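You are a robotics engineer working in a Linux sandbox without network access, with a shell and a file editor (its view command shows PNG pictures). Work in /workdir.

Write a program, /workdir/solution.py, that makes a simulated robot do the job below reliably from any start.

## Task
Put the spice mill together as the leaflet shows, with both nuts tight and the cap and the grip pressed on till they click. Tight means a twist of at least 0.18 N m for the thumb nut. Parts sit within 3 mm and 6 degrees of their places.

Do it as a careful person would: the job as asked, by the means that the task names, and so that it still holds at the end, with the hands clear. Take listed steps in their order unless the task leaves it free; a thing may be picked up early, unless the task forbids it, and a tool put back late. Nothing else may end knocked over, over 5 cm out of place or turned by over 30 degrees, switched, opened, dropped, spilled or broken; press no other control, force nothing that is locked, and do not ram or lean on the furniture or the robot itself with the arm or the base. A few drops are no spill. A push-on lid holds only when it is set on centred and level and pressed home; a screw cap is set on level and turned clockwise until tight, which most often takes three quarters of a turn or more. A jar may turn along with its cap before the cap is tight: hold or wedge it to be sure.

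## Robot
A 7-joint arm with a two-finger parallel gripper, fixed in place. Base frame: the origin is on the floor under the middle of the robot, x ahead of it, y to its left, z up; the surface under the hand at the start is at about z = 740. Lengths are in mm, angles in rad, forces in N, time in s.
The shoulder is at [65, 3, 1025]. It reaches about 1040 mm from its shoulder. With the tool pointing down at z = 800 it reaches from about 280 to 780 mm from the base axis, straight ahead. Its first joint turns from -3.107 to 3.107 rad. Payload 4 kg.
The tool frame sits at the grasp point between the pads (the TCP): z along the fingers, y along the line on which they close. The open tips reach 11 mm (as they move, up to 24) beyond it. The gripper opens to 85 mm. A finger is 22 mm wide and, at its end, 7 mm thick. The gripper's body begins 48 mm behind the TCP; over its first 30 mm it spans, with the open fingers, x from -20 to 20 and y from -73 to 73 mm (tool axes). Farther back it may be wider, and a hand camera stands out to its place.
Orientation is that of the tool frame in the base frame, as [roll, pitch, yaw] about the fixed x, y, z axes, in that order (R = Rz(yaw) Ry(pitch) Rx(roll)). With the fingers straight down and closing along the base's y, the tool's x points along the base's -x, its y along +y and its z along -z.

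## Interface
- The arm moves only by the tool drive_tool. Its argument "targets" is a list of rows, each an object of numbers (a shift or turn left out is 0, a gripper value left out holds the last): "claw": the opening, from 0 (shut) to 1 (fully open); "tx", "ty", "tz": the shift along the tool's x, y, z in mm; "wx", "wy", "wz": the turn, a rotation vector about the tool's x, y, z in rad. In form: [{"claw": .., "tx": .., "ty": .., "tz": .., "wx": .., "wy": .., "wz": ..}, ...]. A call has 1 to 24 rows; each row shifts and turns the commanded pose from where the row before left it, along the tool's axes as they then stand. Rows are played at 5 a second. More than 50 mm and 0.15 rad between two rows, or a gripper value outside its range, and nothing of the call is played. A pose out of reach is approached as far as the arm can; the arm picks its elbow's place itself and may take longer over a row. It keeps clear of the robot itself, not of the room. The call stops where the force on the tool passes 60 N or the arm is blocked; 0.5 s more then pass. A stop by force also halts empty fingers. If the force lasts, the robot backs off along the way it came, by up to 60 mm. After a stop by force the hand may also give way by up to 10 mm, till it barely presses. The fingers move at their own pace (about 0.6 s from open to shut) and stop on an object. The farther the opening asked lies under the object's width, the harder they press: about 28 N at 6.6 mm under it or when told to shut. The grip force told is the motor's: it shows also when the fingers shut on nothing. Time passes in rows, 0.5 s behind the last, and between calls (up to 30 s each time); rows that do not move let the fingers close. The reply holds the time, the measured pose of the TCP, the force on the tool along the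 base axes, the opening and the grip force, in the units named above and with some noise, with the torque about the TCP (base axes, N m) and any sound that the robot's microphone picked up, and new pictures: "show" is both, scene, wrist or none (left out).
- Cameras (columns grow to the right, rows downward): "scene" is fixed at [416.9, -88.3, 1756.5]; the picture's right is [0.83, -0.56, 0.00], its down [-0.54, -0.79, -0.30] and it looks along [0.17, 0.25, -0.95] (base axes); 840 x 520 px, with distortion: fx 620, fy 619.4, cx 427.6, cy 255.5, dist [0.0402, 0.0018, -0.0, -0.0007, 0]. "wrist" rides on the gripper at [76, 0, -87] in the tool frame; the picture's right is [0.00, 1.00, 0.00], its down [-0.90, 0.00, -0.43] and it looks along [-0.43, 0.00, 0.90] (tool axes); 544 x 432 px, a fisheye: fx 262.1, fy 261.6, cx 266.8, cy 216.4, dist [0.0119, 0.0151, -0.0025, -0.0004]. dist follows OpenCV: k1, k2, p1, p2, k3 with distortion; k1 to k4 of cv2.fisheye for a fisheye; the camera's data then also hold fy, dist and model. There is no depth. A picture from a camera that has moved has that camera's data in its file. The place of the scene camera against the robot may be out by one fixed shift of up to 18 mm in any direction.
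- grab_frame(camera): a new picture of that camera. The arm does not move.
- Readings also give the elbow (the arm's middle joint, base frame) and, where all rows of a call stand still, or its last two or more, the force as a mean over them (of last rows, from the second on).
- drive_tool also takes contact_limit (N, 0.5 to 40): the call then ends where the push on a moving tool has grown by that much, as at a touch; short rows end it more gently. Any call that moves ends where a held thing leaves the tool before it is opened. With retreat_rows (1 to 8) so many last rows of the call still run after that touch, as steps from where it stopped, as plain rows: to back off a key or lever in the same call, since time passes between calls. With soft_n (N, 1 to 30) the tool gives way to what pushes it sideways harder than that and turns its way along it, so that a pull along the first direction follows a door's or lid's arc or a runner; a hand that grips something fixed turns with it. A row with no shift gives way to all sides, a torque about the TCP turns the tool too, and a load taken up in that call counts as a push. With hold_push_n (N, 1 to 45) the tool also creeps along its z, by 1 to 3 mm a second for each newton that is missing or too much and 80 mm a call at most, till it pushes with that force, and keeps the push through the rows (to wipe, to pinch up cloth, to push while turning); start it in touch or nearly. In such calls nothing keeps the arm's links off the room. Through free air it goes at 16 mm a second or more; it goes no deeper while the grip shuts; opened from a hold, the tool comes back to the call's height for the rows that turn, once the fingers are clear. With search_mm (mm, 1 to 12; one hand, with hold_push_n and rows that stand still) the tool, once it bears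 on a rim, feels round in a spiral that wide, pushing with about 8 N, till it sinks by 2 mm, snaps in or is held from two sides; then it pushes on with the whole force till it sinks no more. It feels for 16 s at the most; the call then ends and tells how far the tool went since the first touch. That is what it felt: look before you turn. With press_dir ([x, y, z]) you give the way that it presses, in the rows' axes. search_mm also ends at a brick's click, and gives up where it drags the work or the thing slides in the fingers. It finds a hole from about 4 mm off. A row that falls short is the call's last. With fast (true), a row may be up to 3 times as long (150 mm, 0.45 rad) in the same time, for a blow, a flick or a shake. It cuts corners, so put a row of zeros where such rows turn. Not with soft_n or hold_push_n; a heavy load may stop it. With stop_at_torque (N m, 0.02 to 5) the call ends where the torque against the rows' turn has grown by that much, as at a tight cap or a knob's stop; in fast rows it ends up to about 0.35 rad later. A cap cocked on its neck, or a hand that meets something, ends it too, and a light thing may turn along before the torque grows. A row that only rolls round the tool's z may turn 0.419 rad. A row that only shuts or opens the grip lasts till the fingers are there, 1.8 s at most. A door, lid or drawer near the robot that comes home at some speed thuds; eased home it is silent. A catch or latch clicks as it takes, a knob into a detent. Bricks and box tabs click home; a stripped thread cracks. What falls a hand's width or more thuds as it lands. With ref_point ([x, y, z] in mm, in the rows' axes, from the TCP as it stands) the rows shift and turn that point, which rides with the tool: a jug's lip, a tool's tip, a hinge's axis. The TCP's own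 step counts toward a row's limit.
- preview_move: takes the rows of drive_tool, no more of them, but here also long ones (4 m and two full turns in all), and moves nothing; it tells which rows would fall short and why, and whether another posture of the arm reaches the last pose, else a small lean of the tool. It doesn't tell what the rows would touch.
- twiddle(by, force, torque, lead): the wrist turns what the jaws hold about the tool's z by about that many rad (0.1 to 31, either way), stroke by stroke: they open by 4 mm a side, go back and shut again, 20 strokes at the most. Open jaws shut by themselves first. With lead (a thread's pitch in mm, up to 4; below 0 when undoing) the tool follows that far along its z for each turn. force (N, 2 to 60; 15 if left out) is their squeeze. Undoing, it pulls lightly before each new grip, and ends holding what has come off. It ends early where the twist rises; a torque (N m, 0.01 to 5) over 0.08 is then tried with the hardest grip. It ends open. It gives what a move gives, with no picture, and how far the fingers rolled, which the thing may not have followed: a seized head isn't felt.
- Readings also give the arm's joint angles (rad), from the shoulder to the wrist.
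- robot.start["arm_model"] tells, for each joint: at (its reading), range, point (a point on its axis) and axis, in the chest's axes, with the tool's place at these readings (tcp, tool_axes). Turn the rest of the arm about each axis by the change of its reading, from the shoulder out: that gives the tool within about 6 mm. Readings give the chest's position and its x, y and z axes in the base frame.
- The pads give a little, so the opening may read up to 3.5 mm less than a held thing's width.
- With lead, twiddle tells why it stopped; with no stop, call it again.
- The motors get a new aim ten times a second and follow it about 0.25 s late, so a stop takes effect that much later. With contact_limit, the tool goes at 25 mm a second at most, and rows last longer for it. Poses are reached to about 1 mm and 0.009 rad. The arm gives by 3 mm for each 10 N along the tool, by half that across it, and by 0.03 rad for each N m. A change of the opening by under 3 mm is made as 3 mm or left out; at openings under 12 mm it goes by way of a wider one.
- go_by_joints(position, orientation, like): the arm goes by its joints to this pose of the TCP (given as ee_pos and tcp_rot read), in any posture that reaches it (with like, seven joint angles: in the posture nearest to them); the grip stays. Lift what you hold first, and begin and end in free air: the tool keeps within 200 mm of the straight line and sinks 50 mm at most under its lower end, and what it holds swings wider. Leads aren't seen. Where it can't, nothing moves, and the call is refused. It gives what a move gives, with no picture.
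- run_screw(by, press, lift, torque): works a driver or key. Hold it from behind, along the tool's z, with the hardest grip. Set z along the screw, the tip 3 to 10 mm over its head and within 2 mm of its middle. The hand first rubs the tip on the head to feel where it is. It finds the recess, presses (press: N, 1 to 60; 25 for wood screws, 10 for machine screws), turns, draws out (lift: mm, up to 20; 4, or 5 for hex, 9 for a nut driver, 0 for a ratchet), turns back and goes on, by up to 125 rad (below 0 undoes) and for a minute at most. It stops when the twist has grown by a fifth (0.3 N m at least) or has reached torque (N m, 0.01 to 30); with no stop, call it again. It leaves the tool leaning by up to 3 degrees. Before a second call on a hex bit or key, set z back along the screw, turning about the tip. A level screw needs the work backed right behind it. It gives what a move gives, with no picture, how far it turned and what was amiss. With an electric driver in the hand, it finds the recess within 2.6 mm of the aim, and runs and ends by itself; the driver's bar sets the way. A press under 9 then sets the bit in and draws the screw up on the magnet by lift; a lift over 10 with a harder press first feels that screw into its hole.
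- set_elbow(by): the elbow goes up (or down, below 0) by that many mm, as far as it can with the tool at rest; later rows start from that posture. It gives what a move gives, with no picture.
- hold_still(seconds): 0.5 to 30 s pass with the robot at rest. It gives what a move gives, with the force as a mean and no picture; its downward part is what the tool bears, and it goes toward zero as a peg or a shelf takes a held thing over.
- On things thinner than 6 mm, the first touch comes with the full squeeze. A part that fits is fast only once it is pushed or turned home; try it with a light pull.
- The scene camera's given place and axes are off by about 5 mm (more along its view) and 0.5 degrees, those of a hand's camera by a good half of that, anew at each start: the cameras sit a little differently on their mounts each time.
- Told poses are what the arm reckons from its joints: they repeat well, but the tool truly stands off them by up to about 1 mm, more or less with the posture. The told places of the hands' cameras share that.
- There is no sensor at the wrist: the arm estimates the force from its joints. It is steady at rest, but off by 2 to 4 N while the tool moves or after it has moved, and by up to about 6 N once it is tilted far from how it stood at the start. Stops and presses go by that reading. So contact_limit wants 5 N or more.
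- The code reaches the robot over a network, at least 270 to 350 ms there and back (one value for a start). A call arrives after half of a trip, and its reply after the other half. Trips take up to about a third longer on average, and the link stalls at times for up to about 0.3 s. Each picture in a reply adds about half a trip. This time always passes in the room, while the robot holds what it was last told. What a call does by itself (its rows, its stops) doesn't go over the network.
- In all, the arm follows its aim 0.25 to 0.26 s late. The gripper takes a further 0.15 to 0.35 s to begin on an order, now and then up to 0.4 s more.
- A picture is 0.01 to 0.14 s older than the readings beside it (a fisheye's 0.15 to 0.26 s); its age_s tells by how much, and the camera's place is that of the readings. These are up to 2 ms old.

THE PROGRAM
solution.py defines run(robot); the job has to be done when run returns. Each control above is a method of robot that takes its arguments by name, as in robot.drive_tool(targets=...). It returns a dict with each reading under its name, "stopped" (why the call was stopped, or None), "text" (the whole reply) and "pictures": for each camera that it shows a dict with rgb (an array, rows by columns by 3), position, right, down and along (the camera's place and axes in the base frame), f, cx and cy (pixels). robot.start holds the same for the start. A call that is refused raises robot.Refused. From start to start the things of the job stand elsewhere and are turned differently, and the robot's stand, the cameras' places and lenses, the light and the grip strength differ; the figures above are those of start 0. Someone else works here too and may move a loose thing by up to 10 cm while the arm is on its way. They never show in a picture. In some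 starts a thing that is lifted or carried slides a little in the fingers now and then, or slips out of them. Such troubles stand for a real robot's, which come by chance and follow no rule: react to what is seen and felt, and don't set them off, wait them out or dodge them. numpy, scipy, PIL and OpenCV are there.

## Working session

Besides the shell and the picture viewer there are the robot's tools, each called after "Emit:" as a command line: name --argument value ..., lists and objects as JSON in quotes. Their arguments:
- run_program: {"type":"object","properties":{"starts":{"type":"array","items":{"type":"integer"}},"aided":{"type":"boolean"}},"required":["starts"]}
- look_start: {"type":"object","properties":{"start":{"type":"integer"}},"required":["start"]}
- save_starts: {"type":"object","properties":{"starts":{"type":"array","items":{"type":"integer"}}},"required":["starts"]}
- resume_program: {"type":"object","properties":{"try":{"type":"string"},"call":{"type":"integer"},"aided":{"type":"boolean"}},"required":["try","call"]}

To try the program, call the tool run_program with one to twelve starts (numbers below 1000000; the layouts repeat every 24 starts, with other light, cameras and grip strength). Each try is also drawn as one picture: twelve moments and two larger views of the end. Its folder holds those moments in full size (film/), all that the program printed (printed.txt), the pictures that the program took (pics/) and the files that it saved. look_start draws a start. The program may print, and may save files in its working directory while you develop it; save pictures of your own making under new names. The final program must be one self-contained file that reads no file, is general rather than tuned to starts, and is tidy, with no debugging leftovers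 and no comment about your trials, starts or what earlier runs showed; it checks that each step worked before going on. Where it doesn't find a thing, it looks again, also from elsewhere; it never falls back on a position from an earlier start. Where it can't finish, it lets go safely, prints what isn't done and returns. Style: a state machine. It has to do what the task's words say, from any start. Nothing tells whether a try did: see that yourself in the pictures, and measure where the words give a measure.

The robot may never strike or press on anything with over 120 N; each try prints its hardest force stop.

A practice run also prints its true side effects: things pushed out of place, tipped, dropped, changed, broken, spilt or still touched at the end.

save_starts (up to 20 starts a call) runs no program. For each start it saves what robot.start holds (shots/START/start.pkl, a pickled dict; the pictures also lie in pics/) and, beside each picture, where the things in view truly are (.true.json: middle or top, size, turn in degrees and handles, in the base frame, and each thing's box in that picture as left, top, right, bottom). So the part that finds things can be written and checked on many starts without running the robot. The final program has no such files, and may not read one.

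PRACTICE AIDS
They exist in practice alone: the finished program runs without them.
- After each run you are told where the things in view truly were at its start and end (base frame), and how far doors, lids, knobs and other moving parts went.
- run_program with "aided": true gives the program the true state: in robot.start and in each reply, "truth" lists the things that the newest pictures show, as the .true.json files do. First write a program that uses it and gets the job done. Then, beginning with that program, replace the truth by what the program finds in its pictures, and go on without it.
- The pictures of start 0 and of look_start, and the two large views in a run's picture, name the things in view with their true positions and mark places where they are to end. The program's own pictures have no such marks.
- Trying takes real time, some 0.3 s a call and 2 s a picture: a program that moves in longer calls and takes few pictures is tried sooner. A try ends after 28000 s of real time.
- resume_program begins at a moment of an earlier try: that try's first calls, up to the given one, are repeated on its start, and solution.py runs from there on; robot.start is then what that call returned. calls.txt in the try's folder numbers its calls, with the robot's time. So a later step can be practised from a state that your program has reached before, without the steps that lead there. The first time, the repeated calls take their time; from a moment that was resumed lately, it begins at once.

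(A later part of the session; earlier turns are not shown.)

```bash
cd /workdir/dev; cat job.py | sed -n 1,430p
```

```text
# ---------------------------------------------------------------- the job

# A step of the leaflet: the part, its seat on the body, the length of its straight way in, how far above the seat
# it stops until it is screwed or pressed home, the part that guides it, and the point of that part which it meets.
Step = collections.namedtuple('Step', 'name kind seat way_in proud guide mouth', defaults=(0, 'body', None))
SPINDLE_TIP = (0, 0, 112)
CAP_TOP = 182.7
STEPS = [
    Step('body', 'body', None, 0),
    Step('spice catcher', 'drawer', (0, -3, 13.8), 52),
    Step('deck', 'deck', (0, 0, 69.8), 34),
    Step('grinding ring', 'ring', (0, 0, 71.8), 10, 0, 'deck', (0, 0, 12)),
    Step('spindle', 'spindle', (0, 0, 56), 36),
    Step('hopper', 'hopper', (0, 0, 91.8), 85, 0, 'spindle', SPINDLE_TIP),
    Step('first thumb nut', 'nut', (-STUD, 0, 95.7), 8, 6),
    Step('second thumb nut', 'nut', (STUD, 0, 95.7), 8, 6),
    Step('hopper cover', 'cover', (0, 0, 135.8), 41, 0, 'spindle', SPINDLE_TIP),
    Step('red collar', 'collar', (0, 0, 145.8), 31, 0, 'spindle', SPINDLE_TIP),
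    Step('crank arm', 'arm', (0, 0, 155.8), 21, 0, 'spindle', SPINDLE_TIP),
    Step('spindle cap', 'cap', (0, 0, 165.7), 11, 3, 'spindle', SPINDLE_TIP),
    Step('crank grip', 'grip', (CRANK, 0, 165.7), 13, 6, 'arm', (CRANK, 0, 19)),
]
SEARCH_ORDER = ['body', 'deck', 'hopper', 'drawer', 'ring', 'cover', 'arm', 'spindle', 'grip', 'nut', 'collar', 'cap']
STEEPEST = {'body': 0.0, 'nut': 0.0, 'cap': 0.31, 'grip': 0.31, 'spindle': 0.9}
# How a part is pushed in: the force, how far past its seat the tool aims, and how short of the seat is near enough.
PUSHES = {'drawer': (7, 0, 2), 'nut': (7, 3, 6), 'cap': (9, 3.5, 2), 'grip': (7, 0, 2)}
# A nut that is held wider than this is held on the crests of its knurl, and would roll off them.
KNURL_CRESTS, KNURL_PITCH = 24.8, math.pi / 6
# How far beside the stud a nut is set, try by try, until it takes the thread.
NUDGES = [(0, 0, 0), (0, -0.8, 0), (0, 0.8, 0), (-0.8, 0, 0), (0.8, 0, 0)]
# How a fallen part is let go to right it: its tilt, and its height above the table.
RIGHTINGS = [(0, 0), (0, 6), (0.3, 6), (1.42, 10), (math.pi / 2, 6), (math.pi / 2, 14)]
TIGHT, TIGHTEN_TO = 0.18, 0.3
SURE = 0.38
MOST_SETBACKS, MOST_PICKS = 12, 16


class State(enum.Enum):
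    ORIENT = enum.auto()
    SURVEY = enum.auto()
    CALIBRATE = enum.auto()
    LOCATE = enum.auto()
    EXAMINE = enum.auto()
    PICK = enum.auto()
    SET_DOWN = enum.auto()
    AIM = enum.auto()
    INSERT = enum.auto()
    THREAD = enum.auto()
    SCREW = enum.auto()
    PRESS = enum.auto()
    PINCH = enum.auto()
    CHECK = enum.auto()
    FIND_MILL = enum.auto()
    RECOVER = enum.auto()
    GIVE_UP = enum.auto()
    FINISH = enum.auto()
    DONE = enum.auto()


FASTENING = {'cap': State.PRESS, 'grip': State.PINCH}


class Job:
    """The state machine. Each state is the method of the same name, which returns the next state."""

    def __init__(self, robot):
        self.robot, self.arm, self.bench = robot, Arm(robot), Bench()
        self.state, self.failed, self.calibrated = State.ORIENT, None, False
        self.setbacks, self.picks, self.misses = (collections.Counter() for _ in range(3))
        self.last_seen, self.origin = None, None
        self.part, self.plan, self.held, self.staging = None, None, None, False
        self.place, self.seat, self.views, self.square = None, None, [], 0.0
        self.tight, self.mill_lost = False, False

    def run(self):
        while self.state is not State.DONE:
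            trace(self)
            try:
                self.state = getattr(self, self.state.name.lower())()
            except (Setback, self.robot.Refused, ValueError) as setback:
                print(f'{self.step.name}: {setback}')
                trace('SETBACK', setback, __import__('traceback').format_exc() if isinstance(setback, ValueError) else '')
                self.setbacks[self.step] += 1
                self.failed = self.state
                self.state = State.RECOVER if self.setbacks[self.step] <= MOST_SETBACKS else State.GIVE_UP

    # ------------------------------------------------------------ what is known

    @property
    def step(self):
        return STEPS[min(len(self.bench.mill), len(STEPS) - 1)]

    @property
    def body(self):
        return self.bench.mill[0].pose

    @property
    def way(self):
        """The direction in which the step's part goes in."""
        return self.body.R[:, 1] if self.step.kind == 'drawer' else -UP

    @property
    def lift(self):
        """How high the step's part is raised off the table; the spindle stands in a socket."""
        return 38 if self.step.kind == 'spindle' else 28

    @property
    def clicked(self):
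        """Whether the step's part has snapped on; the cap pops when it comes off again."""
        heard = self.arm.heard
        return heard['snap'] > (0 if self.step.kind == 'grip' else heard['pop'])

    @property
    def fast(self):
        """Whether the step's part has been fastened, if it needs to be."""
        return {'nut': self.tight, 'cap': self.clicked, 'grip': self.clicked}.get(self.step.kind, True)

    def missing(self):
        wanted = collections.Counter(step.kind for step in STEPS)
        wanted.subtract(t.kind for t in self.bench.things())
        return [kind for kind in SEARCH_ORDER for _ in range(wanted[kind])]

    def load(self, tool=None):
        return Thing(self.step.kind, (tool or self.arm.pose) @ self.held)

    def holding(self):
        return self.held is not None and self.arm.reading['opening'] > self.plan.grasp.hold.width - 5

    def insist_on_load(self):
        if not self.holding():
            raise Setback('it has slipped out of the fingers')

    # ------------------------------------------------------------ moving about

    def travel(self, goal, **options):
        """Go to a pose over whatever stands in between; a load is kept as low as it can be."""
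        arm, bench = self.arm, self.bench
        points = bench.points()
        bulks = [(hand_shape(85 if self.held is None else arm.opening), Pose())]
        if self.held is not None:
            shape = SHAPES[self.step.kind]
            bulks.append((Boxes(shape.lo, shape.hi), self.held))

        def raised(pose, z):
            return arm.drawn_in(pose.shifted(UP * (z - pose.p[2])))

        def clear_height(pose, lowest):
            return next((z for z in lowest + np.arange(0, 300, 12)
                         if all(bench.room(bulk, raised(pose, z) @ place, points) > 11 for bulk, place in bulks)),
                        lowest + 300)

        line = [arm.aim] + arm.path([arm.aim, raised(goal, arm.aim.p[2])], 22)
        ends = arm.aim.p[2], goal.p[2]
        z = np.array([clear_height(pose, max(ends) if self.held is None else min(ends)) for pose in line])
        z[0], z[-1] = max(z[0], ends[0]), max(z[-1], ends[1])
        z = np.max([z, np.r_[z[1:], z[-1]], np.r_[z[0], z[:-1]]], axis=0)
        z = np.minimum(np.maximum.accumulate(z), np.maximum.accumulate(z[::-1])[::-1])
        if self.held is None:
            line, z = [line[0], line[-1]], [z.max()] * 2
        corners = [arm.aim] + [raised(pose, height) for pose, height in zip(line, z)] + [goal]
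        arm.run([arm.drawn_in(pose) for pose in arm.path(corners, 45 if self.held is None else 25)], **options)

    def look_from(self, pose):
        self.travel(pose, opening=85 if self.held is None else None, still=2, show='wrist')
        return self.arm.view()

    def vantage(self, target, distances, towards, roll=0.0):
        """A picture of a target from the first of the given distances and leans that is in reach and has room."""
        arm, points = self.arm, self.bench.points()
        poses = [arm.viewpoint(target, distance, np.cross(toward, UP), roll)
                 for distance in distances for toward in towards]
        clear = (p for p in poses if arm.reaches(p) and self.bench.room(hand_shape(85), p, points) > 19)
        pose = next(clear, None)
        return pose and self.look_from(pose)

    def overview(self, place):
        """A picture from well above a place on the table."""
        arm = self.arm
        out = level(arm.azimuth(place))
        target = np.array([*place[:2], TABLE]) - 70 * out
        return (self.vantage(target, (285, 320, 360), [lean * out for lean in (0.44, 0.2, 0.0, 0.6)])
                or self.look_from(arm.drawn_in(arm.viewpoint(target, 380, np.zeros(3), 0.0))))

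    def release(self):
        """Let go of the part and draw the hand back for a picture."""
        arm = self.arm
        self.part, self.held = self.load(), None
        self.bench.loose.insert(0, self.part)
        self.last_seen = self.part.middle
        arm.grip(self.plan.opening)
        arm.go(backed_off(arm.aim, 45), step=15, still=2, show='wrist')

    def depth_in_mill(self, part):
        """How far a part has to be drawn back along its way in to be clear of the mill."""
        if self.place is None:
            return 0.0
        off = part.pose.p - (self.body @ self.place).p
        return max(off @ self.way + self.step.way_in + 13, 0.0) * (np.linalg.norm(np.cross(off, self.way)) < 15)

    def withdraw(self):
        arm, depth = self.arm, self.depth_in_mill(self.load())
        if depth:
            arm.follow(arm.path([arm.aim, arm.aim.shifted(-self.way * depth)], 5))

    def draw_back(self):
        """Take the hand, and the part if it still holds it, out of where it has stopped."""
        arm = self.arm
        slipped = 'left the tool' in (arm.reading.get('stopped') or '')
        arm.follow([], still=2)
        if self.holding() and not slipped:
            self.withdraw()
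        else:
            if self.held is not None:
                self.last_seen, self.held = arm.pose.p, None
            if self.plan and arm.opening < self.plan.opening:
                arm.grip(self.plan.opening)
            arm.follow(arm.path([arm.aim, arm.drawn_in(backed_off(arm.aim, 40))], 10), still=1)
        self.untwist()

    def untwist(self):
        arm = self.arm
        if arm.twisted:
            arm.rise(TABLE + 290)
            arm.straighten(arm.azimuth(arm.aim.p))

    def put_back(self):
        """Change the plan to laying the part down as it is held, on a free spot or else where it came from."""
        arm, bench, load = self.arm, self.bench, self.load()
        goals = [resting(load.kind, turn(UP * (arm.azimuth(p) - arm.azimuth(load.middle))) @ load.pose.R, p, p[2]).pose
                 for p in self.staging_spots(load) if load.kind != 'spindle']
        free = (goal for goal in goals if arm.reaches(goal @ self.held.inv())
                and hand_shape(round(self.plan.opening)).gap((self.held @ goal.inv())(bench.points())) > 10)
        self.plan, self.staging = self.plan._replace(goal=next(free, self.origin)), True
        return State.SET_DOWN

    # ------------------------------------------------------------ states

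    def orient(self):
        """Find the trays with either camera and take an elbow-up posture between them."""
        arm, bench = self.arm, self.bench
        views = [View(self.robot.start['pictures']['scene']), arm.view()]
        for aside in (0.0, -0.9, 0.9, 0.0):
            for kind, view in itertools.product(('teal tray', 'blue tray'), views):
                found = Bench().search(view, kind, rests(kind), arm.shoulder, 880)
                if found and found.match > (bench.trays[kind].match if kind in bench.trays else 0.2):
                    bench.trays[kind] = found
            trace('trays', [(t.pose.p, t.match) for t in bench.trays.values()])
            if len(bench.trays) == 2:
                arm.straighten(arm.azimuth(bench.frame.p))
                return State.SURVEY
            arm.straighten(aside)
            views = [View(self.robot.grab_frame(camera='scene')['pictures']['scene']),
                     self.look_from(arm.posed(arm.aim.p + 150 * level(aside), np.cross(0.4 * level(aside), UP), 0.0))]
        raise Setback('the trays are not in sight')

    def survey(self):
        """Look over the table until every part that is still loose has been seen."""
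        bench = self.bench
        teal, blue = bench.trays['teal tray'], bench.trays['blue tray']
        further = list(bench.frame([[x, y, 0] for x in (-250, -20) for y in (-480, -240, 0, 240, 480)]))
        if self.calibrated:
            further.sort(key=lambda p: np.linalg.norm(p - self.last_seen))
            rounds = [[p] for p in [self.last_seen] + further]
        else:
            further.sort(key=lambda p: np.linalg.norm(p - blue.pose.p))
            rounds = [[teal.pose.p, bench.frame.p, blue.pose.p]] + [[p] for p in further[1:]]
        leads = []
        for number, spots in enumerate(rounds):
            views = [self.overview(p) for p in spots]
            self.views += views * (not self.calibrated)
            if len(views) > 1:
                for old, view in ((teal, views[0]), (blue, views[2])):
                    bench.trays[old.kind] = bench.search(view, old.kind, rests(old.kind), old.middle, 80) or old
            for kind in self.missing():
                ways = rests(kind) if self.calibrated else rests(kind)[:2 if kind == 'grip' else 1]
                fits = [bench.search(view, kind, ways, view.place.p, 280) for view in views]
                best = max(filter(None, fits), key=lambda t: t.match, default=None)
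                trace('search', kind, best and (best.middle, best.match, best.pose.tilt))
                if best and best.match > SURE:
                    bench.loose.append(best)
                elif best and best.match > 0.2 and kind == self.step.kind and self.calibrated:
                    leads.append(best)
            wanted = [kind for kind in self.missing() if kind == self.step.kind or number < 3]
            if not wanted:
                return State.LOCATE if self.calibrated else State.CALIBRATE
        if not leads:
            raise Setback('it is nowhere in sight')
        bench.loose.append(max(leads, key=lambda t: t.match))
        return State.EXAMINE

    def calibrate(self):
        """Look at the body from all sides, to tell its front from its back and to place the camera on its mount."""
        arm, bench = self.arm, self.bench
        body = next(t for t in bench.loose if t.kind == 'body')
        others, target = bench.things(but=body), body.pose((0, 0, 55))
        out = level(arm.azimuth(target))
        side = np.cross(UP, out)
        inward = body.pose.R[:, 1] * math.copysign(1, body.pose.R[:, 1] @ out)
        round_trip = [(-2.2, -0.3 * out), (-1.2, 0.3 * side), (0.0, 0.45 * out), (1.2, -0.3 * side), (2.2, 0.15 * out),
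                      (np.clip(wrap(heading(-inward) - heading(out)), -2.1, 2.1), 0.25 * inward)]
        views = [self.vantage(target, (195, 220, 250), [toward + extra * out for extra in (0, 0.15, 0.3, 0.5)], roll)
                 for roll, toward in sorted(round_trip, key=lambda stop: stop[0])]
        views = [view for view in views if view]
        arm.mount, found = fit_mount(views, body.at(upright([*body.pose.p[:2], TABLE], body.pose.yaw)), others)
        if not faces_right_way(views, found):
            arm.mount, found = fit_mount(views, found.at(found.pose.turned(UP * math.pi)), others)
        trace('mount', len(views), arm.mount.p, turn_of(arm.mount.R) * 1000, found.pose.p, math.degrees(found.pose.yaw), found.match)
        if found.match < SURE:
            bench.loose = others
            raise Setback('it is not where it was seen')
        for view in self.views:
            view.place = view.told @ arm.mount

        def view_of(thing):
            return min(self.views, key=lambda view: np.linalg.norm(view.place.p - thing.middle))

        def refit(thing):
            thing = resting(thing.kind, thing.pose.R, thing.middle, bench.floor_at(thing.middle))
            better = spot(view_of(thing), [thing], 8, keep=1)[0]
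            return better if better.match > 0.25 else thing

        bench.trays = {kind: fit_outline(view_of(t), t.at(upright([*t.pose.p[:2], TABLE], t.pose.yaw)))
                       for kind, t in bench.trays.items()}
        bench.loose = [found] + [refit(t) for t in others]
        bench.sockets = [Thing('socket', Pose(t.pose.p)) for t in bench.loose if t.kind == 'spindle']
        trace('bench', [(t.kind, t.middle, round(t.match, 2)) for t in [*bench.trays.values(), *bench.loose]])
        self.calibrated, self.views = True, []
        return State.LOCATE

    def workplaces(self, body):
        """Free places for the body within easy reach, its front towards the robot; the best first."""
        arm, bench = self.arm, self.bench
        footprint = Boxes([(-95, -55, 0), (-60, -135, 0)], [(95, 55, 200), (60, -55, 200)])
        rims = np.vstack([t.pose(t.shape.edge_points) for t in bench.trays.values()])
        parts = np.vstack([t.points for t in bench.things(but=body)])
        places = []
        for x, y, askew in itertools.product(range(-280, -60, 15), range(-120, 121, 15), (0, -0.3, 0.3)):
            p = bench.frame((x, y, 0))
            radius = np.linalg.norm((p - arm.shoulder)[:2])
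            places.append((abs(radius - 500) + 0.3 * abs(y) + 150 * abs(askew),
                           upright(p, arm.azimuth(p) - math.pi / 2 + askew)))
        free = ([pose] for _, pose in sorted(places, key=lambda place: place[0])
                if footprint.gap(pose.inv()(rims)) > 15 and footprint.gap(pose.inv()(parts), 40) > 35)
        return itertools.islice(free, 40)

    def staging_spots(self, part):
        """A few free spots near a part where it can be put down and taken up again."""
        bench = self.bench
        points = bench.points(but=part)[:, :2]
        spots = []
        for p in sorted(bench.grid(part.middle, 450, 25), key=lambda p: np.linalg.norm(p - part.middle)):
            x, y, _ = bench.frame.inv()(p)
            if (420 < np.linalg.norm((p - self.arm.shoulder)[:2]) < 620 and x > -310 and abs(y) < 400
                    and all(np.linalg.norm(p - q) > 90 for q in spots)
                    and np.linalg.norm(points - p[:2], axis=1).min() > part.shape.radius + 35):
                spots.append(p)
        return spots[:4]

    def staging_poses(self, part):
        """Sets of poses in which a part can be let go on a free spot, those that leave it nearest to upright first;
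        the last ones leave it as it lies, but turned more handily."""
        kind, spots = part.kind, self.staging_spots(part)
        spins = [turn(UP * k * math.pi / 12) for k in range(24)]
        stages = [([turn(Y * tilt) @ spin for spin in spins], drop) for tilt, drop in RIGHTINGS
                  if kind != 'spindle' and (tilt + 0.5 < part.pose.tilt or tilt == drop == 0)]
        if part.pose.tilt > 0.6:
            stages.append(([turn(-UP * heading(part.pose.R[:, 2])) @ part.pose.R], 0))
        for (turns, drop), p in itertools.product(stages, spots):
            out = self.arm.azimuth(p)
            if turns[0][2, 2] < 0.99:
                turns = [turn(UP * (out + aside)) @ R for aside in (-2.0, 2.0) for R in turns]
            elif REPEATS.get(kind) == 1:
                turns = [turn(UP * (out - math.pi / 2 + aside)) for aside in spread(-1.2, 1.2, 0.25)]
            yield [resting(kind, R, p, p[2] + drop).pose for R in turns]

    def choose_plan(self, part):
        """Plan to take a part straight to its seat, else to stand it up nearer, else to lay it down more handily."""
        kind = part.kind
        yaws = (self.square, self.square - math.copysign(math.pi / 2, self.square)) if kind == 'arm' else (0,)
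        for yaw in yaws * (kind != 'body'):
            seats = alike(kind, self.body @ upright(self.step.seat, yaw))
            plan = plan_move(self.arm, self.bench, part, seats, STEEPEST.get(kind, 0.6) + 0.02, HOLDS[kind])
            if plan:
                return plan, False
        for goals in self.workplaces(part) if kind == 'body' else self.staging_poses(part):
            holds = HOLDS[kind] + SPARE_HOLDS.get(kind, [])
            plan = plan_move(self.arm, self.bench, part, goals, 0.6 if kind == 'body' else 0.75, holds)
            if plan:
                return plan, True
        raise Setback('there is no way to take it')

    def locate(self):
        """Find the step's part exactly, from just above where the fingers will take it."""
        bench = self.bench
        part = next((t for t in bench.loose if t.kind == self.step.kind), None)
        if part is None:
            return State.SURVEY
        if part.kind == 'arm':
            self.read_square()
        if self.setbacks[self.step] or self.picks[self.step]:
            return State.EXAMINE
        self.last_seen = part.middle
        for _ in range(3):
            self.plan, self.staging = self.choose_plan(part)
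            view = self.look_from(backed_off(self.plan.grasp.tool, 55))
            bench.forget(part)
            found = spot(view, [part] + headings(view, part, 0.3), 12, bench.things())[0]
            if 0.6 < found.pose.tilt < 2.5:
                found = fit([view], found, (20, 20, 0.8, 0.1, 0.1, 0.5), bench.things())
            elif part.kind == 'spindle':
                found.pose = upright(found.pose.p, bench.trays['teal tray'].pose.yaw)
            trace('close', found.middle, found.middle - part.middle, math.degrees(found.pose.yaw), math.degrees(found.pose.tilt), found.match)
            if found.match < 0.45:
                raise Setback('it is not clearly where it was')
            bench.loose.insert(0, found)
            if np.linalg.norm(found.middle - part.middle) < 6:
                self.part = found
                return State.PICK
            part = found
        raise Setback('it does not stay in one place')

    def examine(self):
        """Look from three sides at a part that has fallen or been moved, and may lie askew on something."""
        bench = self.bench
        part = next(t for t in bench.loose if t.kind == self.step.kind)
        out, near = level(self.arm.azimuth(part.middle)), 150 + 0.5 * part.shape.radius
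        views = [self.vantage(part.middle, (near, near + 30, near + 70), [a * out for a in leans], roll)
                 for roll, leans in ((-1.5, (0, 0.25, 0.5, 0.8)), (0, (0, 0.2, 0.7, 0.9)), (1.5, (0, 0.25, 0.5, 0.8)))]
```

```bash
cd /workdir/dev; cat job.py | sed -n 431,860p
```

```text
        views = [view for view in views if view] or [self.overview(part.middle)]
        bench.forget(part)
        others = bench.things()
        found = bench.fit_askew(views, part)
        trace('examined', len(views), found.middle, found.middle - part.middle, math.degrees(found.pose.yaw), math.degrees(found.pose.tilt), found.match)
        if (found.match * ramp(np.mean([paint_match(view, found, others) for view in views]), 0, 0.5) < SURE
                or any(found.overlaps(t) for t in others if t.kind == found.kind)):
            bench.false_leads.append(part.middle)
            raise Setback('it is not where it seemed to be')
        if self.seat and self.is_home(found):
            return self.accept(found)
        self.part, self.last_seen = found, found.middle
        bench.loose.insert(0, found)
        if self.seat and found.kind in FASTENING and self.is_ready(found) and self.setbacks[self.step] % 3:
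            return FASTENING[found.kind]
        return State.PICK

    def pick(self):
        arm, bench, part = self.arm, self.bench, self.part
        self.picks[self.step] += 1
        if self.picks[self.step] > MOST_PICKS:
            return State.GIVE_UP
        self.plan, self.staging = self.choose_plan(part)
        grasp, opening, _ = self.plan
        trace('grasp', grasp.tool.p, arm.lean_and_roll(grasp.tool), opening, self.staging, arm.lean_and_roll(self.plan.goal @ grasp.held.inv()))
        bench.foiled.append(grasp.tool)
        self.travel(backed_off(grasp.tool, 45), opening=opening, still=1)
        if not arm.approach(grasp.tool, grasp.tool.R[:, 2], (8, 0)):
            raise Setback('something is in the way of the fingers')
        bench.forget(part)
        arm.grip(0)
        if part.kind == 'nut' and abs(part.pose.R[2, 2]) > 0.9 and arm.reading['opening'] > KNURL_CRESTS:
            arm.grip(opening)
            turned = grasp.tool.turned(UP * KNURL_PITCH / 2, part.middle)
            arm.go(arm.aim.turned(UP * KNURL_PITCH / 2, part.middle), still=1)
            arm.grip(0)
            grasp = grasp._replace(tool=turned)
        error = grasp.tool.R.T @ (grasp.tool.p - arm.pose.p) * (1, 0, 1)
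        trace('closed', error, arm.reading['opening'], arm.reading['grip_force'], arm.reading['ft_force'])
        if not -5 < arm.reading['opening'] - grasp.hold.width < 2.5:
            raise Setback('the fingers did not close on it')
        self.held, bench.false_leads, bench.foiled = grasp.held.shifted(error), [], []
        if self.depth_in_mill(part):
            if part.kind == 'nut':
                return State.SCREW
            self.withdraw()
        else:
            self.origin = part.pose
            arm.go(arm.drawn_in(arm.aim.shifted(UP * self.lift)), step=10)
        if self.staging:
            return State.SET_DOWN
        self.place = self.body.inv() @ self.plan.goal
        return State.AIM

    def see_load(self, view):
        """Measure how the part sits in the fingers. A small round part rides up a little as they squeeze it; a part
        that has slid has gone downwards or tipped."""
        self.insist_on_load()
        expected, y = self.load(view.tool), view.tool.R[:, 1]
        pinch = view.tool((0, 0, tip_reach(self.arm.opening) - self.plan.grasp.hold.depth))
        down = unit(y * y[2] - UP)
        axes = np.array([np.cross(y, down), y, down]).T
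        risen, play = ((0,), (1.0, 0.8, 0.12)) if self.step.kind in REPEATS else ((-0.6, -2, -4, -6), (0.5, 0.8, 1.2))

        def slid(pose, sunk=0.0, tipped=0.0, aside=(0, 0)):
            return pose.turned(y * tipped, pinch).shifted(axes @ (*aside, sunk))

        def refit(pose, slack=(*play, 0.008, 0.012, 0.008)):
            return fit([view], expected.at(pose), slack, axes=axes, pivot=pinch)

        def merit(thing):
            sideways, _, sunk = ((thing.pose @ expected.pose.inv())(pinch) - pinch) @ axes
            return thing.match - min(0.03 * sideways ** 2, 0.12) - 0.03 * (not -2.8 < sunk < 0.6)

        def beside(thing):
            tips = (-0.1, -0.05, 0.05, 0.1) if thing.kind in REPEATS else ()
            spins = np.arange(-6, 7) * 0.04 if thing.kind == 'hopper' else ()
            return ([slid(thing.pose, sunk) for sunk in (-1.5, 1.5)] + [slid(thing.pose, tipped=a) for a in tips]
                    + [thing.pose @ upright((0, 0, 0), a) for a in spins])

        seeds = ([slid(expected.pose, sunk) for sunk in (*risen, 1.5, 3, 5, 7.5)]
                 + [slid(expected.pose, aside=aside) for aside in ((-1.6, 0), (1.6, 0), (0, -1.3), (0, 1.3))])
        found = climb(max(map(refit, seeds), key=merit), beside, refit, merit, 0.04)
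        if merit(found) < 0.45:
            seeds = [slid(expected.pose, sunk, 0.08 * tips) for sunk in range(-9, 14, 3) for tips in range(-7, 8)]
            seeds = sorted(seeds, key=lambda pose: -slide(view, expected.at(pose), 2)[0])[:6]
            other = max((refit(pose, (2, 0.6, 1, 0.02, 0.08, 0.02)) for pose in seeds), key=merit)
            found = other if merit(other) > max(merit(found) + 0.05, 0.33) else found
        trace('load', view.tool.R.T @ (found.middle - expected.middle), view.tool.R.T @ turn_of(found.pose.R @ expected.pose.R.T), found.match)
        if found.match > 0.28:
            self.held = view.tool.inv() @ found.pose

    def read_square(self):
        """Look straight down on the spindle to see how its square is turned."""
        R = self.arm.posed(self.body.p, np.zeros(3), 0.0).R
        view = self.look_from(Pose(self.body((0, 0, 235)) - R @ LENS, R))
        collar = fit([view], self.bench.mill[-1], (2, 2, 0.1, 0.001, 0.001, 0.001), reaches=(10, 6, 3, 2))
        self.square = wrap(square_heading(view, collar.pose((0, 0, 17))) - self.body.yaw, math.pi / 2)
        trace('square', math.degrees(self.square), collar.match)

    def fit_body(self, view, mill, hiders):
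        return fit([view], mill[0], (3, 3, 0.2, 0.001, 0.001, 0.03), mill[1:] + hiders)

    def see_mill(self, view, *hiders):
        """Measure where the body stands, and move the parts on it along."""
        found = self.fit_body(view, self.bench.mill, list(hiders))
        trace('mill', found.pose.p, found.pose.p - self.body.p, math.degrees(found.pose.yaw - self.body.yaw), found.match)
        self.mill_lost = found.match < max(0.45 - 0.03 * self.setbacks[self.step], 0.3)
        if self.mill_lost:
            raise Setback('the mill is not clearly where it was')
        self.move_mill(found.pose)

    def move_mill(self, pose):
        if self.seat and np.linalg.norm(pose.p - self.body.p) > 3:
            self.seat = pose @ self.body.inv() @ self.seat
        self.bench.mill = self.bench.mill_moved(self.body, pose)

    def find_mill(self):
        """Look for the mill from well above, from one side after the other."""
        arm, bench = self.arm, self.bench
        top, target = bench.mill[2 if len(bench.mill) > 2 else 0], self.body((0, 0, 120))
        out = level(arm.azimuth(target))
        arm.rise(TABLE + 290)
        for roll in (0.0, -1.2, 1.2):
            view = self.vantage(target, (260, 290, 230), [lean * out for lean in (0.2, 0.0, 0.44)], roll)
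            if view:
                hiders = [self.load(view.tool)] if self.held is not None else []
                seeds = [t for x, y in itertools.product(range(-100, 101, 50), repeat=2)
                         for t in headings(view, top.at(top.pose.shifted((x, y, 0))), 0.8)]
                mills = [bench.mill] + [bench.mill_moved(top.pose, t.pose) for t in spot(view, seeds, 30, hiders)]
                found = max((self.fit_body(view, mill, hiders) for mill in mills), key=lambda t: t.match)
                trace('mill again', found.pose.p, found.pose.p - self.body.p, found.match)
                if found.match > SURE:
                    self.move_mill(found.pose)
                    self.mill_lost = False
                    return State.AIM if hiders else State.CHECK if self.seat else self.next_step()
        raise Setback('the mill cannot be made out')

    def set_down(self):
        """Put the part on the table: the body where the work is done, any other part to take it up anew."""
        arm, bench, kind = self.arm, self.bench, self.step.kind
        goal = self.plan.goal
        self.see_load(self.look_from(goal.shifted(UP * self.lift) @ self.held.inv()))
        tool = goal @ self.held.inv()
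        if not arm.reaches(tool):
            raise Setback('it has turned in the fingers')
        arm.go(tool.shifted(UP * 12), step=10, still=1)
        arm.feel(tool.shifted(-UP * 6), 8 if kind != 'body' else 12, 1.2, enough=8)
        trace('down', arm.pose.p[2] - tool.p[2], arm.reading['ft_force'])
        self.release()
        if kind != 'body':
            self.seat = None
            self.untwist()
            return State.FIND_MILL if self.mill_lost else State.LOCATE
        bench.forget(self.part)
        placed = resting(kind, goal.R, self.part.middle, TABLE)
        found = spot(arm.view(), [placed], 10, bench.things())[0]
        trace('body', found.pose.p, found.pose.p - placed.pose.p, found.match)
        if found.match < SURE:
            raise Setback('it is not where it was put')
        bench.mill.append(found)
        return State.LOCATE

    def aim(self):
        """Bring the part beside its seat and measure both in one picture."""
        bench, step = self.bench, self.step
        aside = UP * 12 if step.kind == 'drawer' else self.body.R[:, 1] * -50
        hover = (self.body @ self.place).shifted(aside - self.way * (step.way_in + 12))
        view = self.look_from(hover @ self.held.inv())
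        self.see_load(view)
        self.see_mill(view, self.load(view.tool))
        *sideways, sunk = self.held.p - self.plan.grasp.held.p
        if step.kind == 'nut' and (self.held.tilt < math.pi - 0.06 or math.hypot(*sideways) > 2.5 or sunk < -4):
            raise Setback('it has shifted in the fingers')
        self.seat = self.body @ self.place
        if step.guide != 'body':
            self.see_guide(view)
        return State.INSERT

    def see_guide(self, view):
        """Move the seat to where the part that guides the step's part really stands; the crank may have turned."""
        bench, step = self.bench, self.step
        guide = next(t for t in bench.mill if t.kind == step.guide)
        hiders = bench.things(but=guide) + [self.load(view.tool)]
        slack = (0.4, 0.4, 0.3, 0.015, 0.015, 0.01) if step.guide == 'spindle' else (1, 1, 0.3, 0.005, 0.005, 0.05)
        turned = [guide.at(guide.pose.turned(UP * a)) for a in spread(-math.pi, math.pi, 0.07) if step.guide == 'arm']
        seeds = [guide] + sorted(turned, key=lambda t: -slide(view, t, 2)[0])[:3]
        found = max((fit([view], seed, slack, hiders, pivot=guide.pose.p) for seed in seeds), key=lambda t: t.match)
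        trace('guide', self.body.inv()(found.pose(step.mouth)), math.degrees(found.pose.yaw - self.body.yaw), found.match)
        if found.match > 0.25:
            bench.mill[bench.mill.index(guide)] = found
            self.seat = self.seat.shifted((found.pose(step.mouth) - self.seat.p) * (1, 1, 0))

    def insert(self):
        """Bring the part to the mouth of its way in, push it in and let go."""
        arm, step, way = self.arm, self.step, self.way
        aside = UP * (step.kind == 'drawer') + self.body.R @ NUDGES[self.misses[step] % len(NUDGES)]
        tool = self.seat.shifted(aside - way * step.proud) @ self.held.inv()
        left = step.way_in - step.proud
        if arm.feel(tool.shifted(-way * (left + 12)), 9, 10) > 8 or not arm.approach(tool, way, (left + 7, left + 2)):
            raise Setback('something is in its way')
        if step.kind in ('hopper', 'spindle'):
            arm.approach(tool, way, (15,))
        self.push_in(tool)
        if step.kind == 'nut':
            return State.THREAD
        if step.kind == 'arm':
            self.turn_crank()
        if step.kind == 'grip' and arm.heard['pop']:
            self.push_in(arm.aim.shifted(way * 7))
        self.release()
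        if step.kind == 'grip' and not self.is_ready(self.bench.fit_askew([arm.view()], self.part)):
            raise Setback('it has not slid down its pin')
        return FASTENING.get(step.kind, State.CHECK)

    def push_in(self, tool):
        """Feel along the way in until the tool is at a pose; where the part bears on a rim, feel round for the hole."""
        arm, way, left = self.arm, self.way, math.inf
        force, beyond, enough = PUSHES.get(self.step.kind, (9, 3.5, 3.5))
        for tries in itertools.count():
            before, left = left, arm.feel(tool.shifted(way * beyond), force, 2.0, beyond + enough) - beyond
            trace('in', left, self.body.inv()(self.load().pose.p), arm.reading['ft_force'], arm.reading['stopped'])
            self.insist_on_load()
            if left < enough:
                return
            if tries == 3 or before - left < 1.5 or self.step.kind == 'drawer':
                raise Setback('it does not go in')
            self.feel_round()
            tool = arm.aim.shifted(way * ((tool.p - arm.aim.p) @ way))
            if (tool.p - arm.aim.p) @ way < enough:
                return

    def feel_round(self):
        arm = self.arm
        way = (arm.aim.R.T @ self.way).tolist()
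        arm.call('drive_tool', targets=[STILL] * 3, hold_push_n=7, search_mm=4, press_dir=way)
        trace('search', arm.reading['text'][arm.reading['text'].find('the tool went'):], self.body.inv()(self.load().pose.p))

    def turn_crank(self):
        """Turn the arm to where the leaflet shows it, and a little beyond first, for the play on the square."""
        arm, hub = self.arm, self.load().pose.p
        off = wrap(self.body.yaw - self.load().pose.yaw)
        if abs(off) > 0.03:
            start = arm.aim.shifted(UP * 0.5)
            angles = np.r_[np.linspace(0, off + math.copysign(0.14, off), 12), off]
            arm.run([start.turned(UP * a, hub) for a in angles], still=1)
        self.seat = upright(self.seat.p, self.body.yaw)

    def thread(self):
        """Turn the nut on by the wrist, and make sure by a light pull that it has taken the thread."""
        arm = self.arm
        arm.call('drive_tool', targets=[{'wz': 0.25}] * 4, hold_push_n=6, ref_point=self.held.p.tolist())
        height = arm.pose.p[2]
        for rise in [6.0] + [1.5] * 6:
            arm.go(arm.aim.shifted(UP * rise), step=1.6, still=3)
            trace('pull', arm.reading['mean force'], arm.pose.p[2] - height)
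            self.insist_on_load()
            if arm.reading['mean force'][2] < -5.5:
                arm.go(arm.aim.shifted(-UP * 2.5))
                return State.SCREW
            if arm.pose.p[2] > height + 2.5:
                break
        arm.go(arm.aim.shifted(UP * 10), step=5, still=2)
        self.misses[self.step] += 1
        if self.misses[self.step] % len(NUDGES) == 0:
            raise Setback('it does not take the thread')
        return State.AIM

    def screw(self):
        """Run the nut down its stud until the twist is well above what counts as tight."""
        arm, twist, slips = self.arm, 0.0, 0
        for _ in range(7):
            arm.call('twiddle', by=31, force=15, torque=TIGHTEN_TO, lead=1.0)
            trace('twiddle', arm.reading['text'][arm.reading['text'].find('fingers rolled'):], self.body.inv()(self.load().pose.p))
            stopped = arm.reading['stopped'] or ''
            slipped = re.search(r'at about ([\d.]+) N m', stopped)
            slips += bool(slipped)
            twist = max(twist, float(slipped[1]) if slipped else TIGHTEN_TO * ('torque' in stopped))
            if twist > 1.4 * TIGHT or slips == 3 or stopped and not slipped:
                break
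        self.tight = twist > TIGHT
        arm.unwind()
        self.release()
        return State.CHECK

    def press(self):
        """Press the cap down with the shut fingertips until it clicks."""
        arm = self.arm
        cap = next(t for t in self.bench.mill + [Thing('cap', self.seat)] if t.kind == 'cap')
        top = self.body((0, 0, CAP_TOP)) * UP + cap.pose.p * (1, 1, 0)
        tool = arm.posed(top + UP * tip_reach(0), np.zeros(3), arm.lean_and_roll(arm.aim)[1])
        self.travel(tool.shifted(UP * 40))
        arm.go(tool.shifted(UP * 20), opening=0, still=5)
        if not arm.approach(tool, -UP, (12,)):
            raise Setback('something is in the way of the fingers')
        arm.feel(tool.shifted(-UP * 4), 7, 1.5, 20)
        trace('touch', arm.pose.p[2] - tool.p[2], arm.reading['ft_force'], arm.heard)
        for force in (20, 30, 40):
            if not self.clicked:
                arm.call('drive_tool', targets=[STILL] * 10, hold_push_n=force)
                trace('press', force, arm.pose.p - tool.p, arm.reading['mean force'], arm.heard)
        arm.go(arm.aim.shifted(UP * 25), step=6, still=2)
        arm.go(tool.shifted(UP * 35), opening=60, still=4, show='wrist')
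        return State.FINISH if cap in self.bench.mill else State.CHECK

    def pinch(self):
        """Squeeze the grip onto the crank from the side, since a push from above would lever the cap off."""
        arm, bench, opening = self.arm, self.bench, 70
        middle, points = self.seat((0, 0, 11.5)), bench.points()
        approaches = [level(arm.azimuth(middle) + side * a) for a in (0.8, 1.0, 0.6, 1.2, 0.4) for side in (1, -1)]
        tools = [Pose(middle - 10 * z, np.array([np.cross(y, z), y, z]).T) for z in approaches for y in (UP, -UP)]
        tools = [tool for tool in tools if abs(arm.lean_and_roll(tool)[1]) < math.pi / 2
                 and all(arm.reaches(p) and bench.room(hand_shape(opening), p, points) > 5
                         for p in (tool, backed_off(tool, 35), backed_off(tool, 70)))]
        if not tools:
            raise Setback('there is no room to pinch it')
        tool = tools[0]
        self.travel(backed_off(tool, 70), opening=opening, still=2)
        trace('side', arm.lean_and_roll(tool), arm.reading['joint angles'], arm.reading['elbow'], turn_of(arm.pose.R @ tool.R.T))
        if not arm.approach(tool, tool.R[:, 2], (35, 8, 0)):
            raise Setback('something is in the way of the fingers')
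        for squeezed in (52, 0):
            arm.grip(squeezed)
        arm.run([], still=3)
        trace('pinched', arm.reading['opening'], arm.reading['grip_force'], arm.reading['ft_force'], arm.pose.p - tool.p, arm.heard)
        arm.grip(opening)
        arm.go(backed_off(tool, 45), step=12, still=2)
        return State.CHECK

    def check(self):
        """See whether the part sits in its place, sticks on its way there, or is gone."""
        bench, step = self.bench, self.step
        seated = Thing(step.kind, self.seat)
        view = None
        if step.kind == 'drawer':
            view = self.vantage(seated.pose((0, -35, 20)), (180, 210, 240), [a * self.way for a in (0.85, 0.7)])
        if step.kind == 'grip':
            view = self.vantage(seated.middle, (170, 200, 240), [a * self.body.R[:, 1] for a in (0, 0.2)])
        view = view or self.arm.view()
        bench.forget(self.part)
        self.see_mill(view, seated)
        seeds = [seated.at(self.seat.shifted(-self.way * out)) for out in range(0, step.way_in + 4, 3)]
        fits = [fit([view], seed, (0.8, 0.8, 0.8, 0.03, 0.03, 0.03), bench.mill) for seed in seeds]
        found = max(fits, key=lambda t: t.match + 0.05 * (t is fits[0]))
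        trace('check', self.body.inv()(found.pose.p), math.degrees(found.pose.tilt), math.degrees(found.pose.yaw - self.body.yaw), found.match, [t.match for t in fits[:6]])
        if step.proud and self.fast and (found.match < 0.45 or step.kind != 'nut'):
            return self.accept(seated)
        if found.match > SURE and self.is_home(found):
            return self.accept(found)
        bench.loose.insert(0, found if found.match > SURE else seated)
        self.last_seen = self.seat.p
        raise Setback('it is not home')

    def is_ready(self, part):
        """Whether a part sits straight on its pin, so that it can be pressed home."""
        return np.linalg.norm(part.pose.p - self.seat.p) < 6 and part.pose.tilt < 0.2

    def is_home(self, part):
        off = part.pose.p - self.seat.p
        askew = abs(wrap(part.pose.yaw - self.seat.yaw, math.pi)) * (part.kind in ('drawer', 'deck', 'hopper'))
        return (self.fast and np.linalg.norm(off) < 5 and -off @ self.way < (4 if part.kind == 'arm' else 3)
                and part.pose.tilt < 0.11 and askew < 0.06)

    def accept(self, part):
        """Count a part to the mill and go on to the next step."""
        bench = self.bench
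        if part.kind not in ('spindle', 'arm'):
            part = part.at(upright([*part.pose.p[:2], self.seat.p[2]], part.pose.yaw))
        bench.mill.append(part)
        cap_is_off = part.kind == 'grip' and self.arm.heard['pop']
        self.place, self.seat, self.tight, self.arm.heard = None, None, False, collections.Counter()
        return State.PRESS if cap_is_off else self.next_step()

    def next_step(self):
        return State.LOCATE if len(self.bench.mill) < len(STEPS) else State.FINISH

    def recover(self):
        """Draw back from whatever went wrong and choose where to go on."""
        bench, step = self.bench, self.step
        self.draw_back()
        if self.holding() and self.setbacks[step] % 2 == 0 and step.kind != 'spindle':
            return self.put_back()
        if self.holding() and self.staging:
            return State.SET_DOWN
        if self.mill_lost:
            return State.FIND_MILL
        if self.holding():
            return State.AIM
        if len(bench.mill) == len(STEPS):
            return State.PRESS if self.failed is State.PRESS else State.FINISH
        if self.failed in (State.INSERT, State.THREAD, State.SCREW, State.PRESS, State.PINCH):
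            return State.CHECK
        return State.ORIENT if len(bench.trays) < 2 else State.LOCATE if self.calibrated else State.SURVEY

    def give_up(self):
        """Put down what is held, take the hand clear and tell what is not done."""
        arm = self.arm
        with contextlib.suppress(Setback, self.robot.Refused, ValueError):
            self.draw_back()
            if self.holding():
                self.put_back()
                self.set_down()
        with contextlib.suppress(self.robot.Refused):
            if self.holding():
                arm.follow(arm.path([arm.aim, arm.aim.shifted(-UP * 250)], 11), contact_limit=8)
                arm.grip(self.plan.opening)
            arm.rise(TABLE + 290)
        left = [step.name for step in STEPS[len(self.bench.mill):]]
        print('Not done:', ', '.join(left) or ('spindle cap' if self.failed is State.PRESS else 'the last look'))
        return State.DONE

    def finish(self):
        """Take the hand well clear and look the whole mill over."""
        bench, amiss = self.bench, []
        view = self.overview(self.body.p)
        self.see_mill(view)
        for step, part in zip(STEPS, bench.mill):
            others = bench.things(but=part)
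            found = fit([view], part, (1.5, 1.5, 0.5, 0.02, 0.02, 0.03), others)
            trace('last', step.kind, share_shown(view, part, others), found.match)
            if share_shown(view, part, others) > 0.5 and found.match < 0.25:
                amiss.append(step.name)
        print('Not seen in place at the end: ' + ', '.join(amiss) if amiss else 'The mill is put together.')
        return State.DONE


def run(robot):
    Job(robot).run()
```

```bash
cd /workdir/dev; cat arm.py; cat devtail.py
```

```text
# ---------------------------------------------------------------- the arm

WRIST, FOREARM, UPPER_ARM = 309.5, 314.4, 420.8
LONGEST_SPAN = 720.0
LENS, SIGHT = np.array([76.0, 0.0, -87.0]), np.array([-0.43, 0.0, 0.90])
STILL = {'tx': 0.0}


class Setback(Exception):
    """A step did not go as it should."""


class Arm:
    """Drives the tool and keeps the pose that it was last told to take.

    An orientation is told as a lean away from straight down and a roll, which is 0 with the camera on the far side.
    """

    def __init__(self, robot):
        start = robot.start
        self.robot, self.reading, self.mount = robot, start, Pose()
        self.heard = collections.Counter()
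        self.aim = self.pose
        first, second = start['arm_model']['point'][:2]
        self.shoulder = Pose(start['chest position'], np.transpose(start['chest axes']))([*first[:2], second[2]])

    @property
    def pose(self):
        return Pose(self.reading['ee_pos'], Rotation.from_euler('xyz', self.reading['tcp_rot']).as_matrix())

    @property
    def opening(self):
        return int(np.clip(round(self.reading['opening']), 0, 85))

    @property
    def at_limit(self):
        return 'out of reach' in self.reading.get('text', '')

    @property
    def twisted(self):
        """Whether the arm is far from its plain posture."""
        joints = np.abs(self.reading['joint angles'])
        return joints[2] > 1.2 or joints[6] > 2.9 or abs(self.lean_and_roll(self.pose)[1]) > 2.6

    def azimuth(self, p):
        return heading(p - self.shoulder)

    def lean_and_roll(self, pose):
        lean = turn_of(swing(-UP, pose.R[:, 2]))
        return lean, wrap(heading(turn(-lean) @ pose.R[:, 0]) - self.azimuth(pose.p))

    def posed(self, p, lean, roll):
        return Pose(p, turn(lean) @ turn(UP * (self.azimuth(p) + roll)) @ np.diag([1.0, -1.0, -1.0]))

    def wrist(self, pose):
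        return pose.p - WRIST * pose.R[:, 2] - self.shoulder

    def reaches(self, pose):
        """Whether the arm can take a pose with its elbow up and its wrist joints clear of their stops."""
        wrist = self.wrist(pose)
        span = np.linalg.norm(wrist)
        if not 255 < span <= LONGEST_SPAN or abs(self.lean_and_roll(pose)[1]) > 2.4:
            return False
        side = level(heading(wrist) + math.pi / 2)
        bend = math.acos((span ** 2 + FOREARM ** 2 - UPPER_ARM ** 2) / (2 * span * FOREARM))
        forearm = turn(side * bend) @ wrist / span
        hinge = np.cross(forearm, pose.R[:, 2])
        x, y, _ = (hinge * np.sign(hinge @ side) + 0.3 * side) @ pose.R
        return abs(math.atan2(x, -y)) < 2.5 and angle_between(forearm, pose.R[:, 2]) < 1.85

    def drawn_in(self, pose):
        """The pose, brought towards the shoulder's axis as far as it is out of reach."""
        wrist = self.wrist(pose)
        excess = math.hypot(*wrist[:2]) - math.sqrt(LONGEST_SPAN ** 2 - wrist[2] ** 2)
        return pose.shifted(-level(heading(wrist)) * max(excess, 0.0))

    def path(self, poses, step=45.0):
        """Poses a row apart along straight lines through the given ones, without the first."""
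        path = []
        for a, b in zip(poses[:-1], poses[1:]):
            (lean0, roll0), (lean1, roll1) = self.lean_and_roll(a), self.lean_and_roll(b)
            for n in itertools.count(max(1, math.ceil(np.linalg.norm(b.p - a.p) / step))):
                leg = [self.posed(a.p + (b.p - a.p) * f, lean0 + (lean1 - lean0) * f, roll0 + (roll1 - roll0) * f)
                       for f in np.linspace(0, 1, n + 1)]
                if all(np.linalg.norm(turn_of(u.R.T @ v.R)) < 0.14 for u, v in zip(leg[:-1], leg[1:])):
                    break
            path += leg[1:]
        return path

    def send(self, control, **arguments):
        self.reading = getattr(self.robot, control)(**arguments)
        self.heard.update(re.findall('[a-z]+', self.reading.get('heard') or ''))

    def follow(self, path, opening=None, still=0, show=None, **options):
        """Play a path; tells why it stopped early, or None."""
        poses = [self.aim] + list(path) + [path[-1] if path else self.aim] * still
        steps = [a.inv() @ b for a, b in zip(poses[:-1], poses[1:])]
        rows = [dict(zip(('tx', 'ty', 'tz', 'wx', 'wy', 'wz'), np.round(np.r_[s.p, turn_of(s.R)], 6).tolist()))
                for s in steps]
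        if opening is not None:
            rows[0]['claw'] = float(np.clip(opening / 85, 0, 1))
        for first in range(0, len(rows), 24):
            picture = {'show': show} if show and first + 24 >= len(rows) else {}
            self.send('drive_tool', targets=rows[first:first + 24], **options, **picture)
            if self.reading['stopped'] or self.at_limit:
                self.aim = self.pose
                return self.reading['stopped'] or 'the arm has come to a limit'
        self.aim = poses[-1]
        trace('lag', self.pose.p - self.aim.p, turn_of(self.pose.R @ self.aim.R.T), self.reading['ft_force'], np.linalg.norm(self.wrist(self.aim))) if not options and np.linalg.norm(self.pose.p - self.aim.p) > 4 else None
        strayed = self.aim.inv() @ self.pose
        if still and not options and (np.linalg.norm(strayed.p) > 2.5 or np.linalg.norm(turn_of(strayed.R)) > 0.02):
            self.aim = self.pose
        return None

    def run(self, path, **options):
        """Play a path that nothing should stop."""
        stopped = self.follow(path, **options)
        if stopped:
            raise Setback(stopped)

    def go(self, *poses, step=45.0, **options):
        self.run(self.path([self.aim, *poses], step), **options)

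    def feel(self, pose, force, step=5.0, enough=1.0):
        """Move straight towards a pose until something pushes back with `force`; tells how far short it ends.

        The force reading is noisy, so a touch more than `enough` short counts only if a second try gets no further.
        """
        way, short = unit(pose.p - self.aim.p), math.inf
        while True:
            path = self.path([self.aim, pose], step)
            leg, before = path[:23], short
            stopped = self.follow(leg, still=1, contact_limit=force)
            if stopped and 'as much as was asked' not in stopped:
                raise Setback(stopped)
            short = (pose.p - self.pose.p) @ way
            touch = Pose(pose.p - way * short, min(leg, key=lambda p: np.linalg.norm(p.p - self.pose.p)).R)
            if stopped:
                self.aim = touch
            elif (self.aim.p - touch.p) @ way > 1.5 and np.dot(self.reading['ft_force'], way) < -4:
                self.go(touch)
            elif len(leg) == len(path):
                return short
            if short <= enough or before - short < 1.0:
                return short

    def approach(self, pose, way, legs, force=9.0):
        """Feel along a direction towards a pose, taking out the arm's following error at each of the given
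        distances before it; tells whether the way was free."""
        for left in legs:
            stop = pose.shifted(-way * left)
            short = self.feel(stop, force, 6.0 if left > 4 else 3.0)
            trace('leg', left, self.pose.p - stop.p, self.reading['ft_force'])
            if (stop.p - self.aim.p) @ way > 2.5 or short > 12:
                return False
            if not self.reading['stopped']:
                self.aim = self.aim.shifted(self.pose.p - stop.p)
        return True

    def grip(self, opening):
        self.send('drive_tool', targets=[{'claw': float(np.clip(opening / 85, 0, 1))}])

    def call(self, control, **arguments):
        """Use a control that moves the tool in its own way."""
        self.send(control, **arguments)
        self.aim = self.pose

    def rise(self, z):
        self.follow(self.path([self.aim, self.drawn_in(self.aim.shifted(UP * max(z - self.aim.p[2], 0)))]), still=1)

    def straighten(self, azimuth):
        """Take the plain posture, elbow up and tool down, well above the table."""
        home = self.posed(self.shoulder + 400 * level(azimuth) - 20 * UP, np.zeros(3), 0.0)
        self.call('go_by_joints', position=home.p.tolist(), like=[azimuth, 0.3, 0.0, 1.7, 0.0, 1.1, 0.0],
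                  orientation=Rotation.from_matrix(home.R).as_euler('xyz').tolist())

    def unwind(self):
        """Roll the hand about its own axis until its joint is well within its range."""
        joint = self.reading['joint angles'][6]
        angles = np.linspace(0, joint - np.clip(joint, -0.8, 0.8), 9)[1:]
        self.run([self.aim.turned(self.aim.R[:, 2] * angle) for angle in angles], still=1)

    def view(self):
        """The wrist camera's picture from where the tool stands."""
        if 'wrist' not in self.reading.get('pictures', {}):
            self.run([], still=2, show='wrist')
        view = View(self.reading['pictures']['wrist'], self.mount)
        view.tool, view.hand = self.pose, hand_shape(self.opening)
        return view

    def viewpoint(self, target, distance, lean, roll):
        """The tool's pose that has the camera's axis run through a target at the given distance."""
        R = self.posed(target, lean, roll).R
        return Pose(target - R @ (LENS + distance * SIGHT), R)


import pickle, base64, time as _time, copyreg
np.set_printoptions(precision=2, suppress=True, linewidth=200)
_LOG = []; _N = [0]; _JOB = [None]
def _fmt(a):
    if isinstance(a, (float, np.floating)): return '%.2f' % a
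    if isinstance(a, (list, tuple)): return '(' + ', '.join(_fmt(x) for x in a) + ')'
    if isinstance(a, str): return ' | '.join(l for l in a.split('\n') if not l.startswith(('chest', 'elbow', 'joints allow', 'tcp_rot', 'time_s', 'joint an')))
    return str(a)
def _enc(o):
    if isinstance(o, Thing): return ('T', o.kind, o.pose.p, o.pose.R, o.match)
    if isinstance(o, Pose): return ('P', o.p, o.R)
    if isinstance(o, State): return ('S', o.name)
    if isinstance(o, Step): return ('St', STEPS.index(o))
    if isinstance(o, (Plan, Grasp, Hold)): return ('N', type(o).__name__, [_enc(x) for x in o])
    if isinstance(o, list): return ('L', [_enc(x) for x in o if not isinstance(x, View)])
    if isinstance(o, collections.Counter): return ('C', [(_enc(k), v) for k, v in o.items()])
    if isinstance(o, dict): return ('D', {k: _enc(v) for k, v in o.items()})
    return ('V', o)
def _dec(e):
    t = e[0]
    if t == 'T': return Thing(e[1], Pose(e[2], e[3]), e[4])
    if t == 'P': return Pose(e[1], e[2])
    if t == 'S': return State[e[1]]
    if t == 'St': return STEPS[e[1]]
    if t == 'N': return globals()[e[1]](*[_dec(x) for x in e[2]])
    if t == 'L': return [_dec(x) for x in e[1]]
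    if t == 'C': return collections.Counter({_dec(k): v for k, v in e[1]})
    if t == 'D': return {k: _dec(v) for k, v in e[1].items()}
    return e[1]
_STATES = {}
def trace(*a):
    if isinstance(a[0], Job):
        j = _JOB[0] = a[0]
        _STATES[_N[0], j.state.name] = _enc(dict(job={k: v for k, v in vars(j).items() if k not in ('robot', 'arm', 'bench')}, bench=vars(j.bench),
                                   arm={k: v for k, v in vars(j.arm).items() if k not in ('robot', 'reading')}))
        a = ('== %s %s t=%.0f cpu=%.0f mb=%d' % (j.state.name, j.step.name, j.arm.reading['time_s'], _time.process_time(), __import__('resource').getrusage(0).ru_maxrss / 1024),)
    with open('trace.txt', 'a') as f: f.write('[%d] ' % _N[0] + ' '.join(_fmt(x) for x in a) + '\n')
class _Spy:
    def __init__(s, r): s.r = r; s.start = r.start; s.Refused = r.Refused; s.shots = {}; s.truth = {}
    def __getattr__(s, name):
        def f(**k):
            if AIDED and name == 'drive_tool' and 0: k.setdefault('show', 'wrist')
            _N[0] += 1
            if _N[0] > MAX_CALLS: raise RuntimeError('too many calls')
            r = getattr(s.r, name)(**k)
            if 'wrist' in r.get('pictures', {}): s.shots[_N[0]] = (r['ee_pos'], r['tcp_rot'], r['opening'], r['pictures']['wrist']['position'])
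            if 'truth' in r and r.get('pictures'): s.truth[_N[0]] = r['truth']
            if r.get('stopped') and 'as much as was asked' not in r['stopped']: trace('stopped:', name, r['stopped'])
            if 'heard' in r['text']: trace('heard:', repr(r.get('heard')))
            with open('calls.log', 'a') as g: g.write('[%d] %s %s %s -> %s\n' % (_N[0], name, {a: b for a, b in k.items() if a != 'targets'}, len(k.get('targets', ())), r['text'].replace('\n', ' | ')))
            return r
        return f
AIDED = False
MAX_CALLS = 460
def run(robot):
    spy = _Spy(robot)
    try:
        if RESUME:
            n, e = pickle.loads(base64.b64decode(RESUME)); st = _dec(e); _N[0] = n
            spy.start = dict(robot.start); spy.start['arm_model'] = {'point': [[60, 0, 0], [60, 0, 0]]}
            job = Job(spy); vars(job).update(st['job']); vars(job.bench).update(st['bench']); vars(job.arm).update(st['arm'])
        else:
            job = Job(spy)
        job.run()
    finally:
        pickle.dump((_STATES, spy.shots, spy.truth), open('states.pkl', 'wb'))
```

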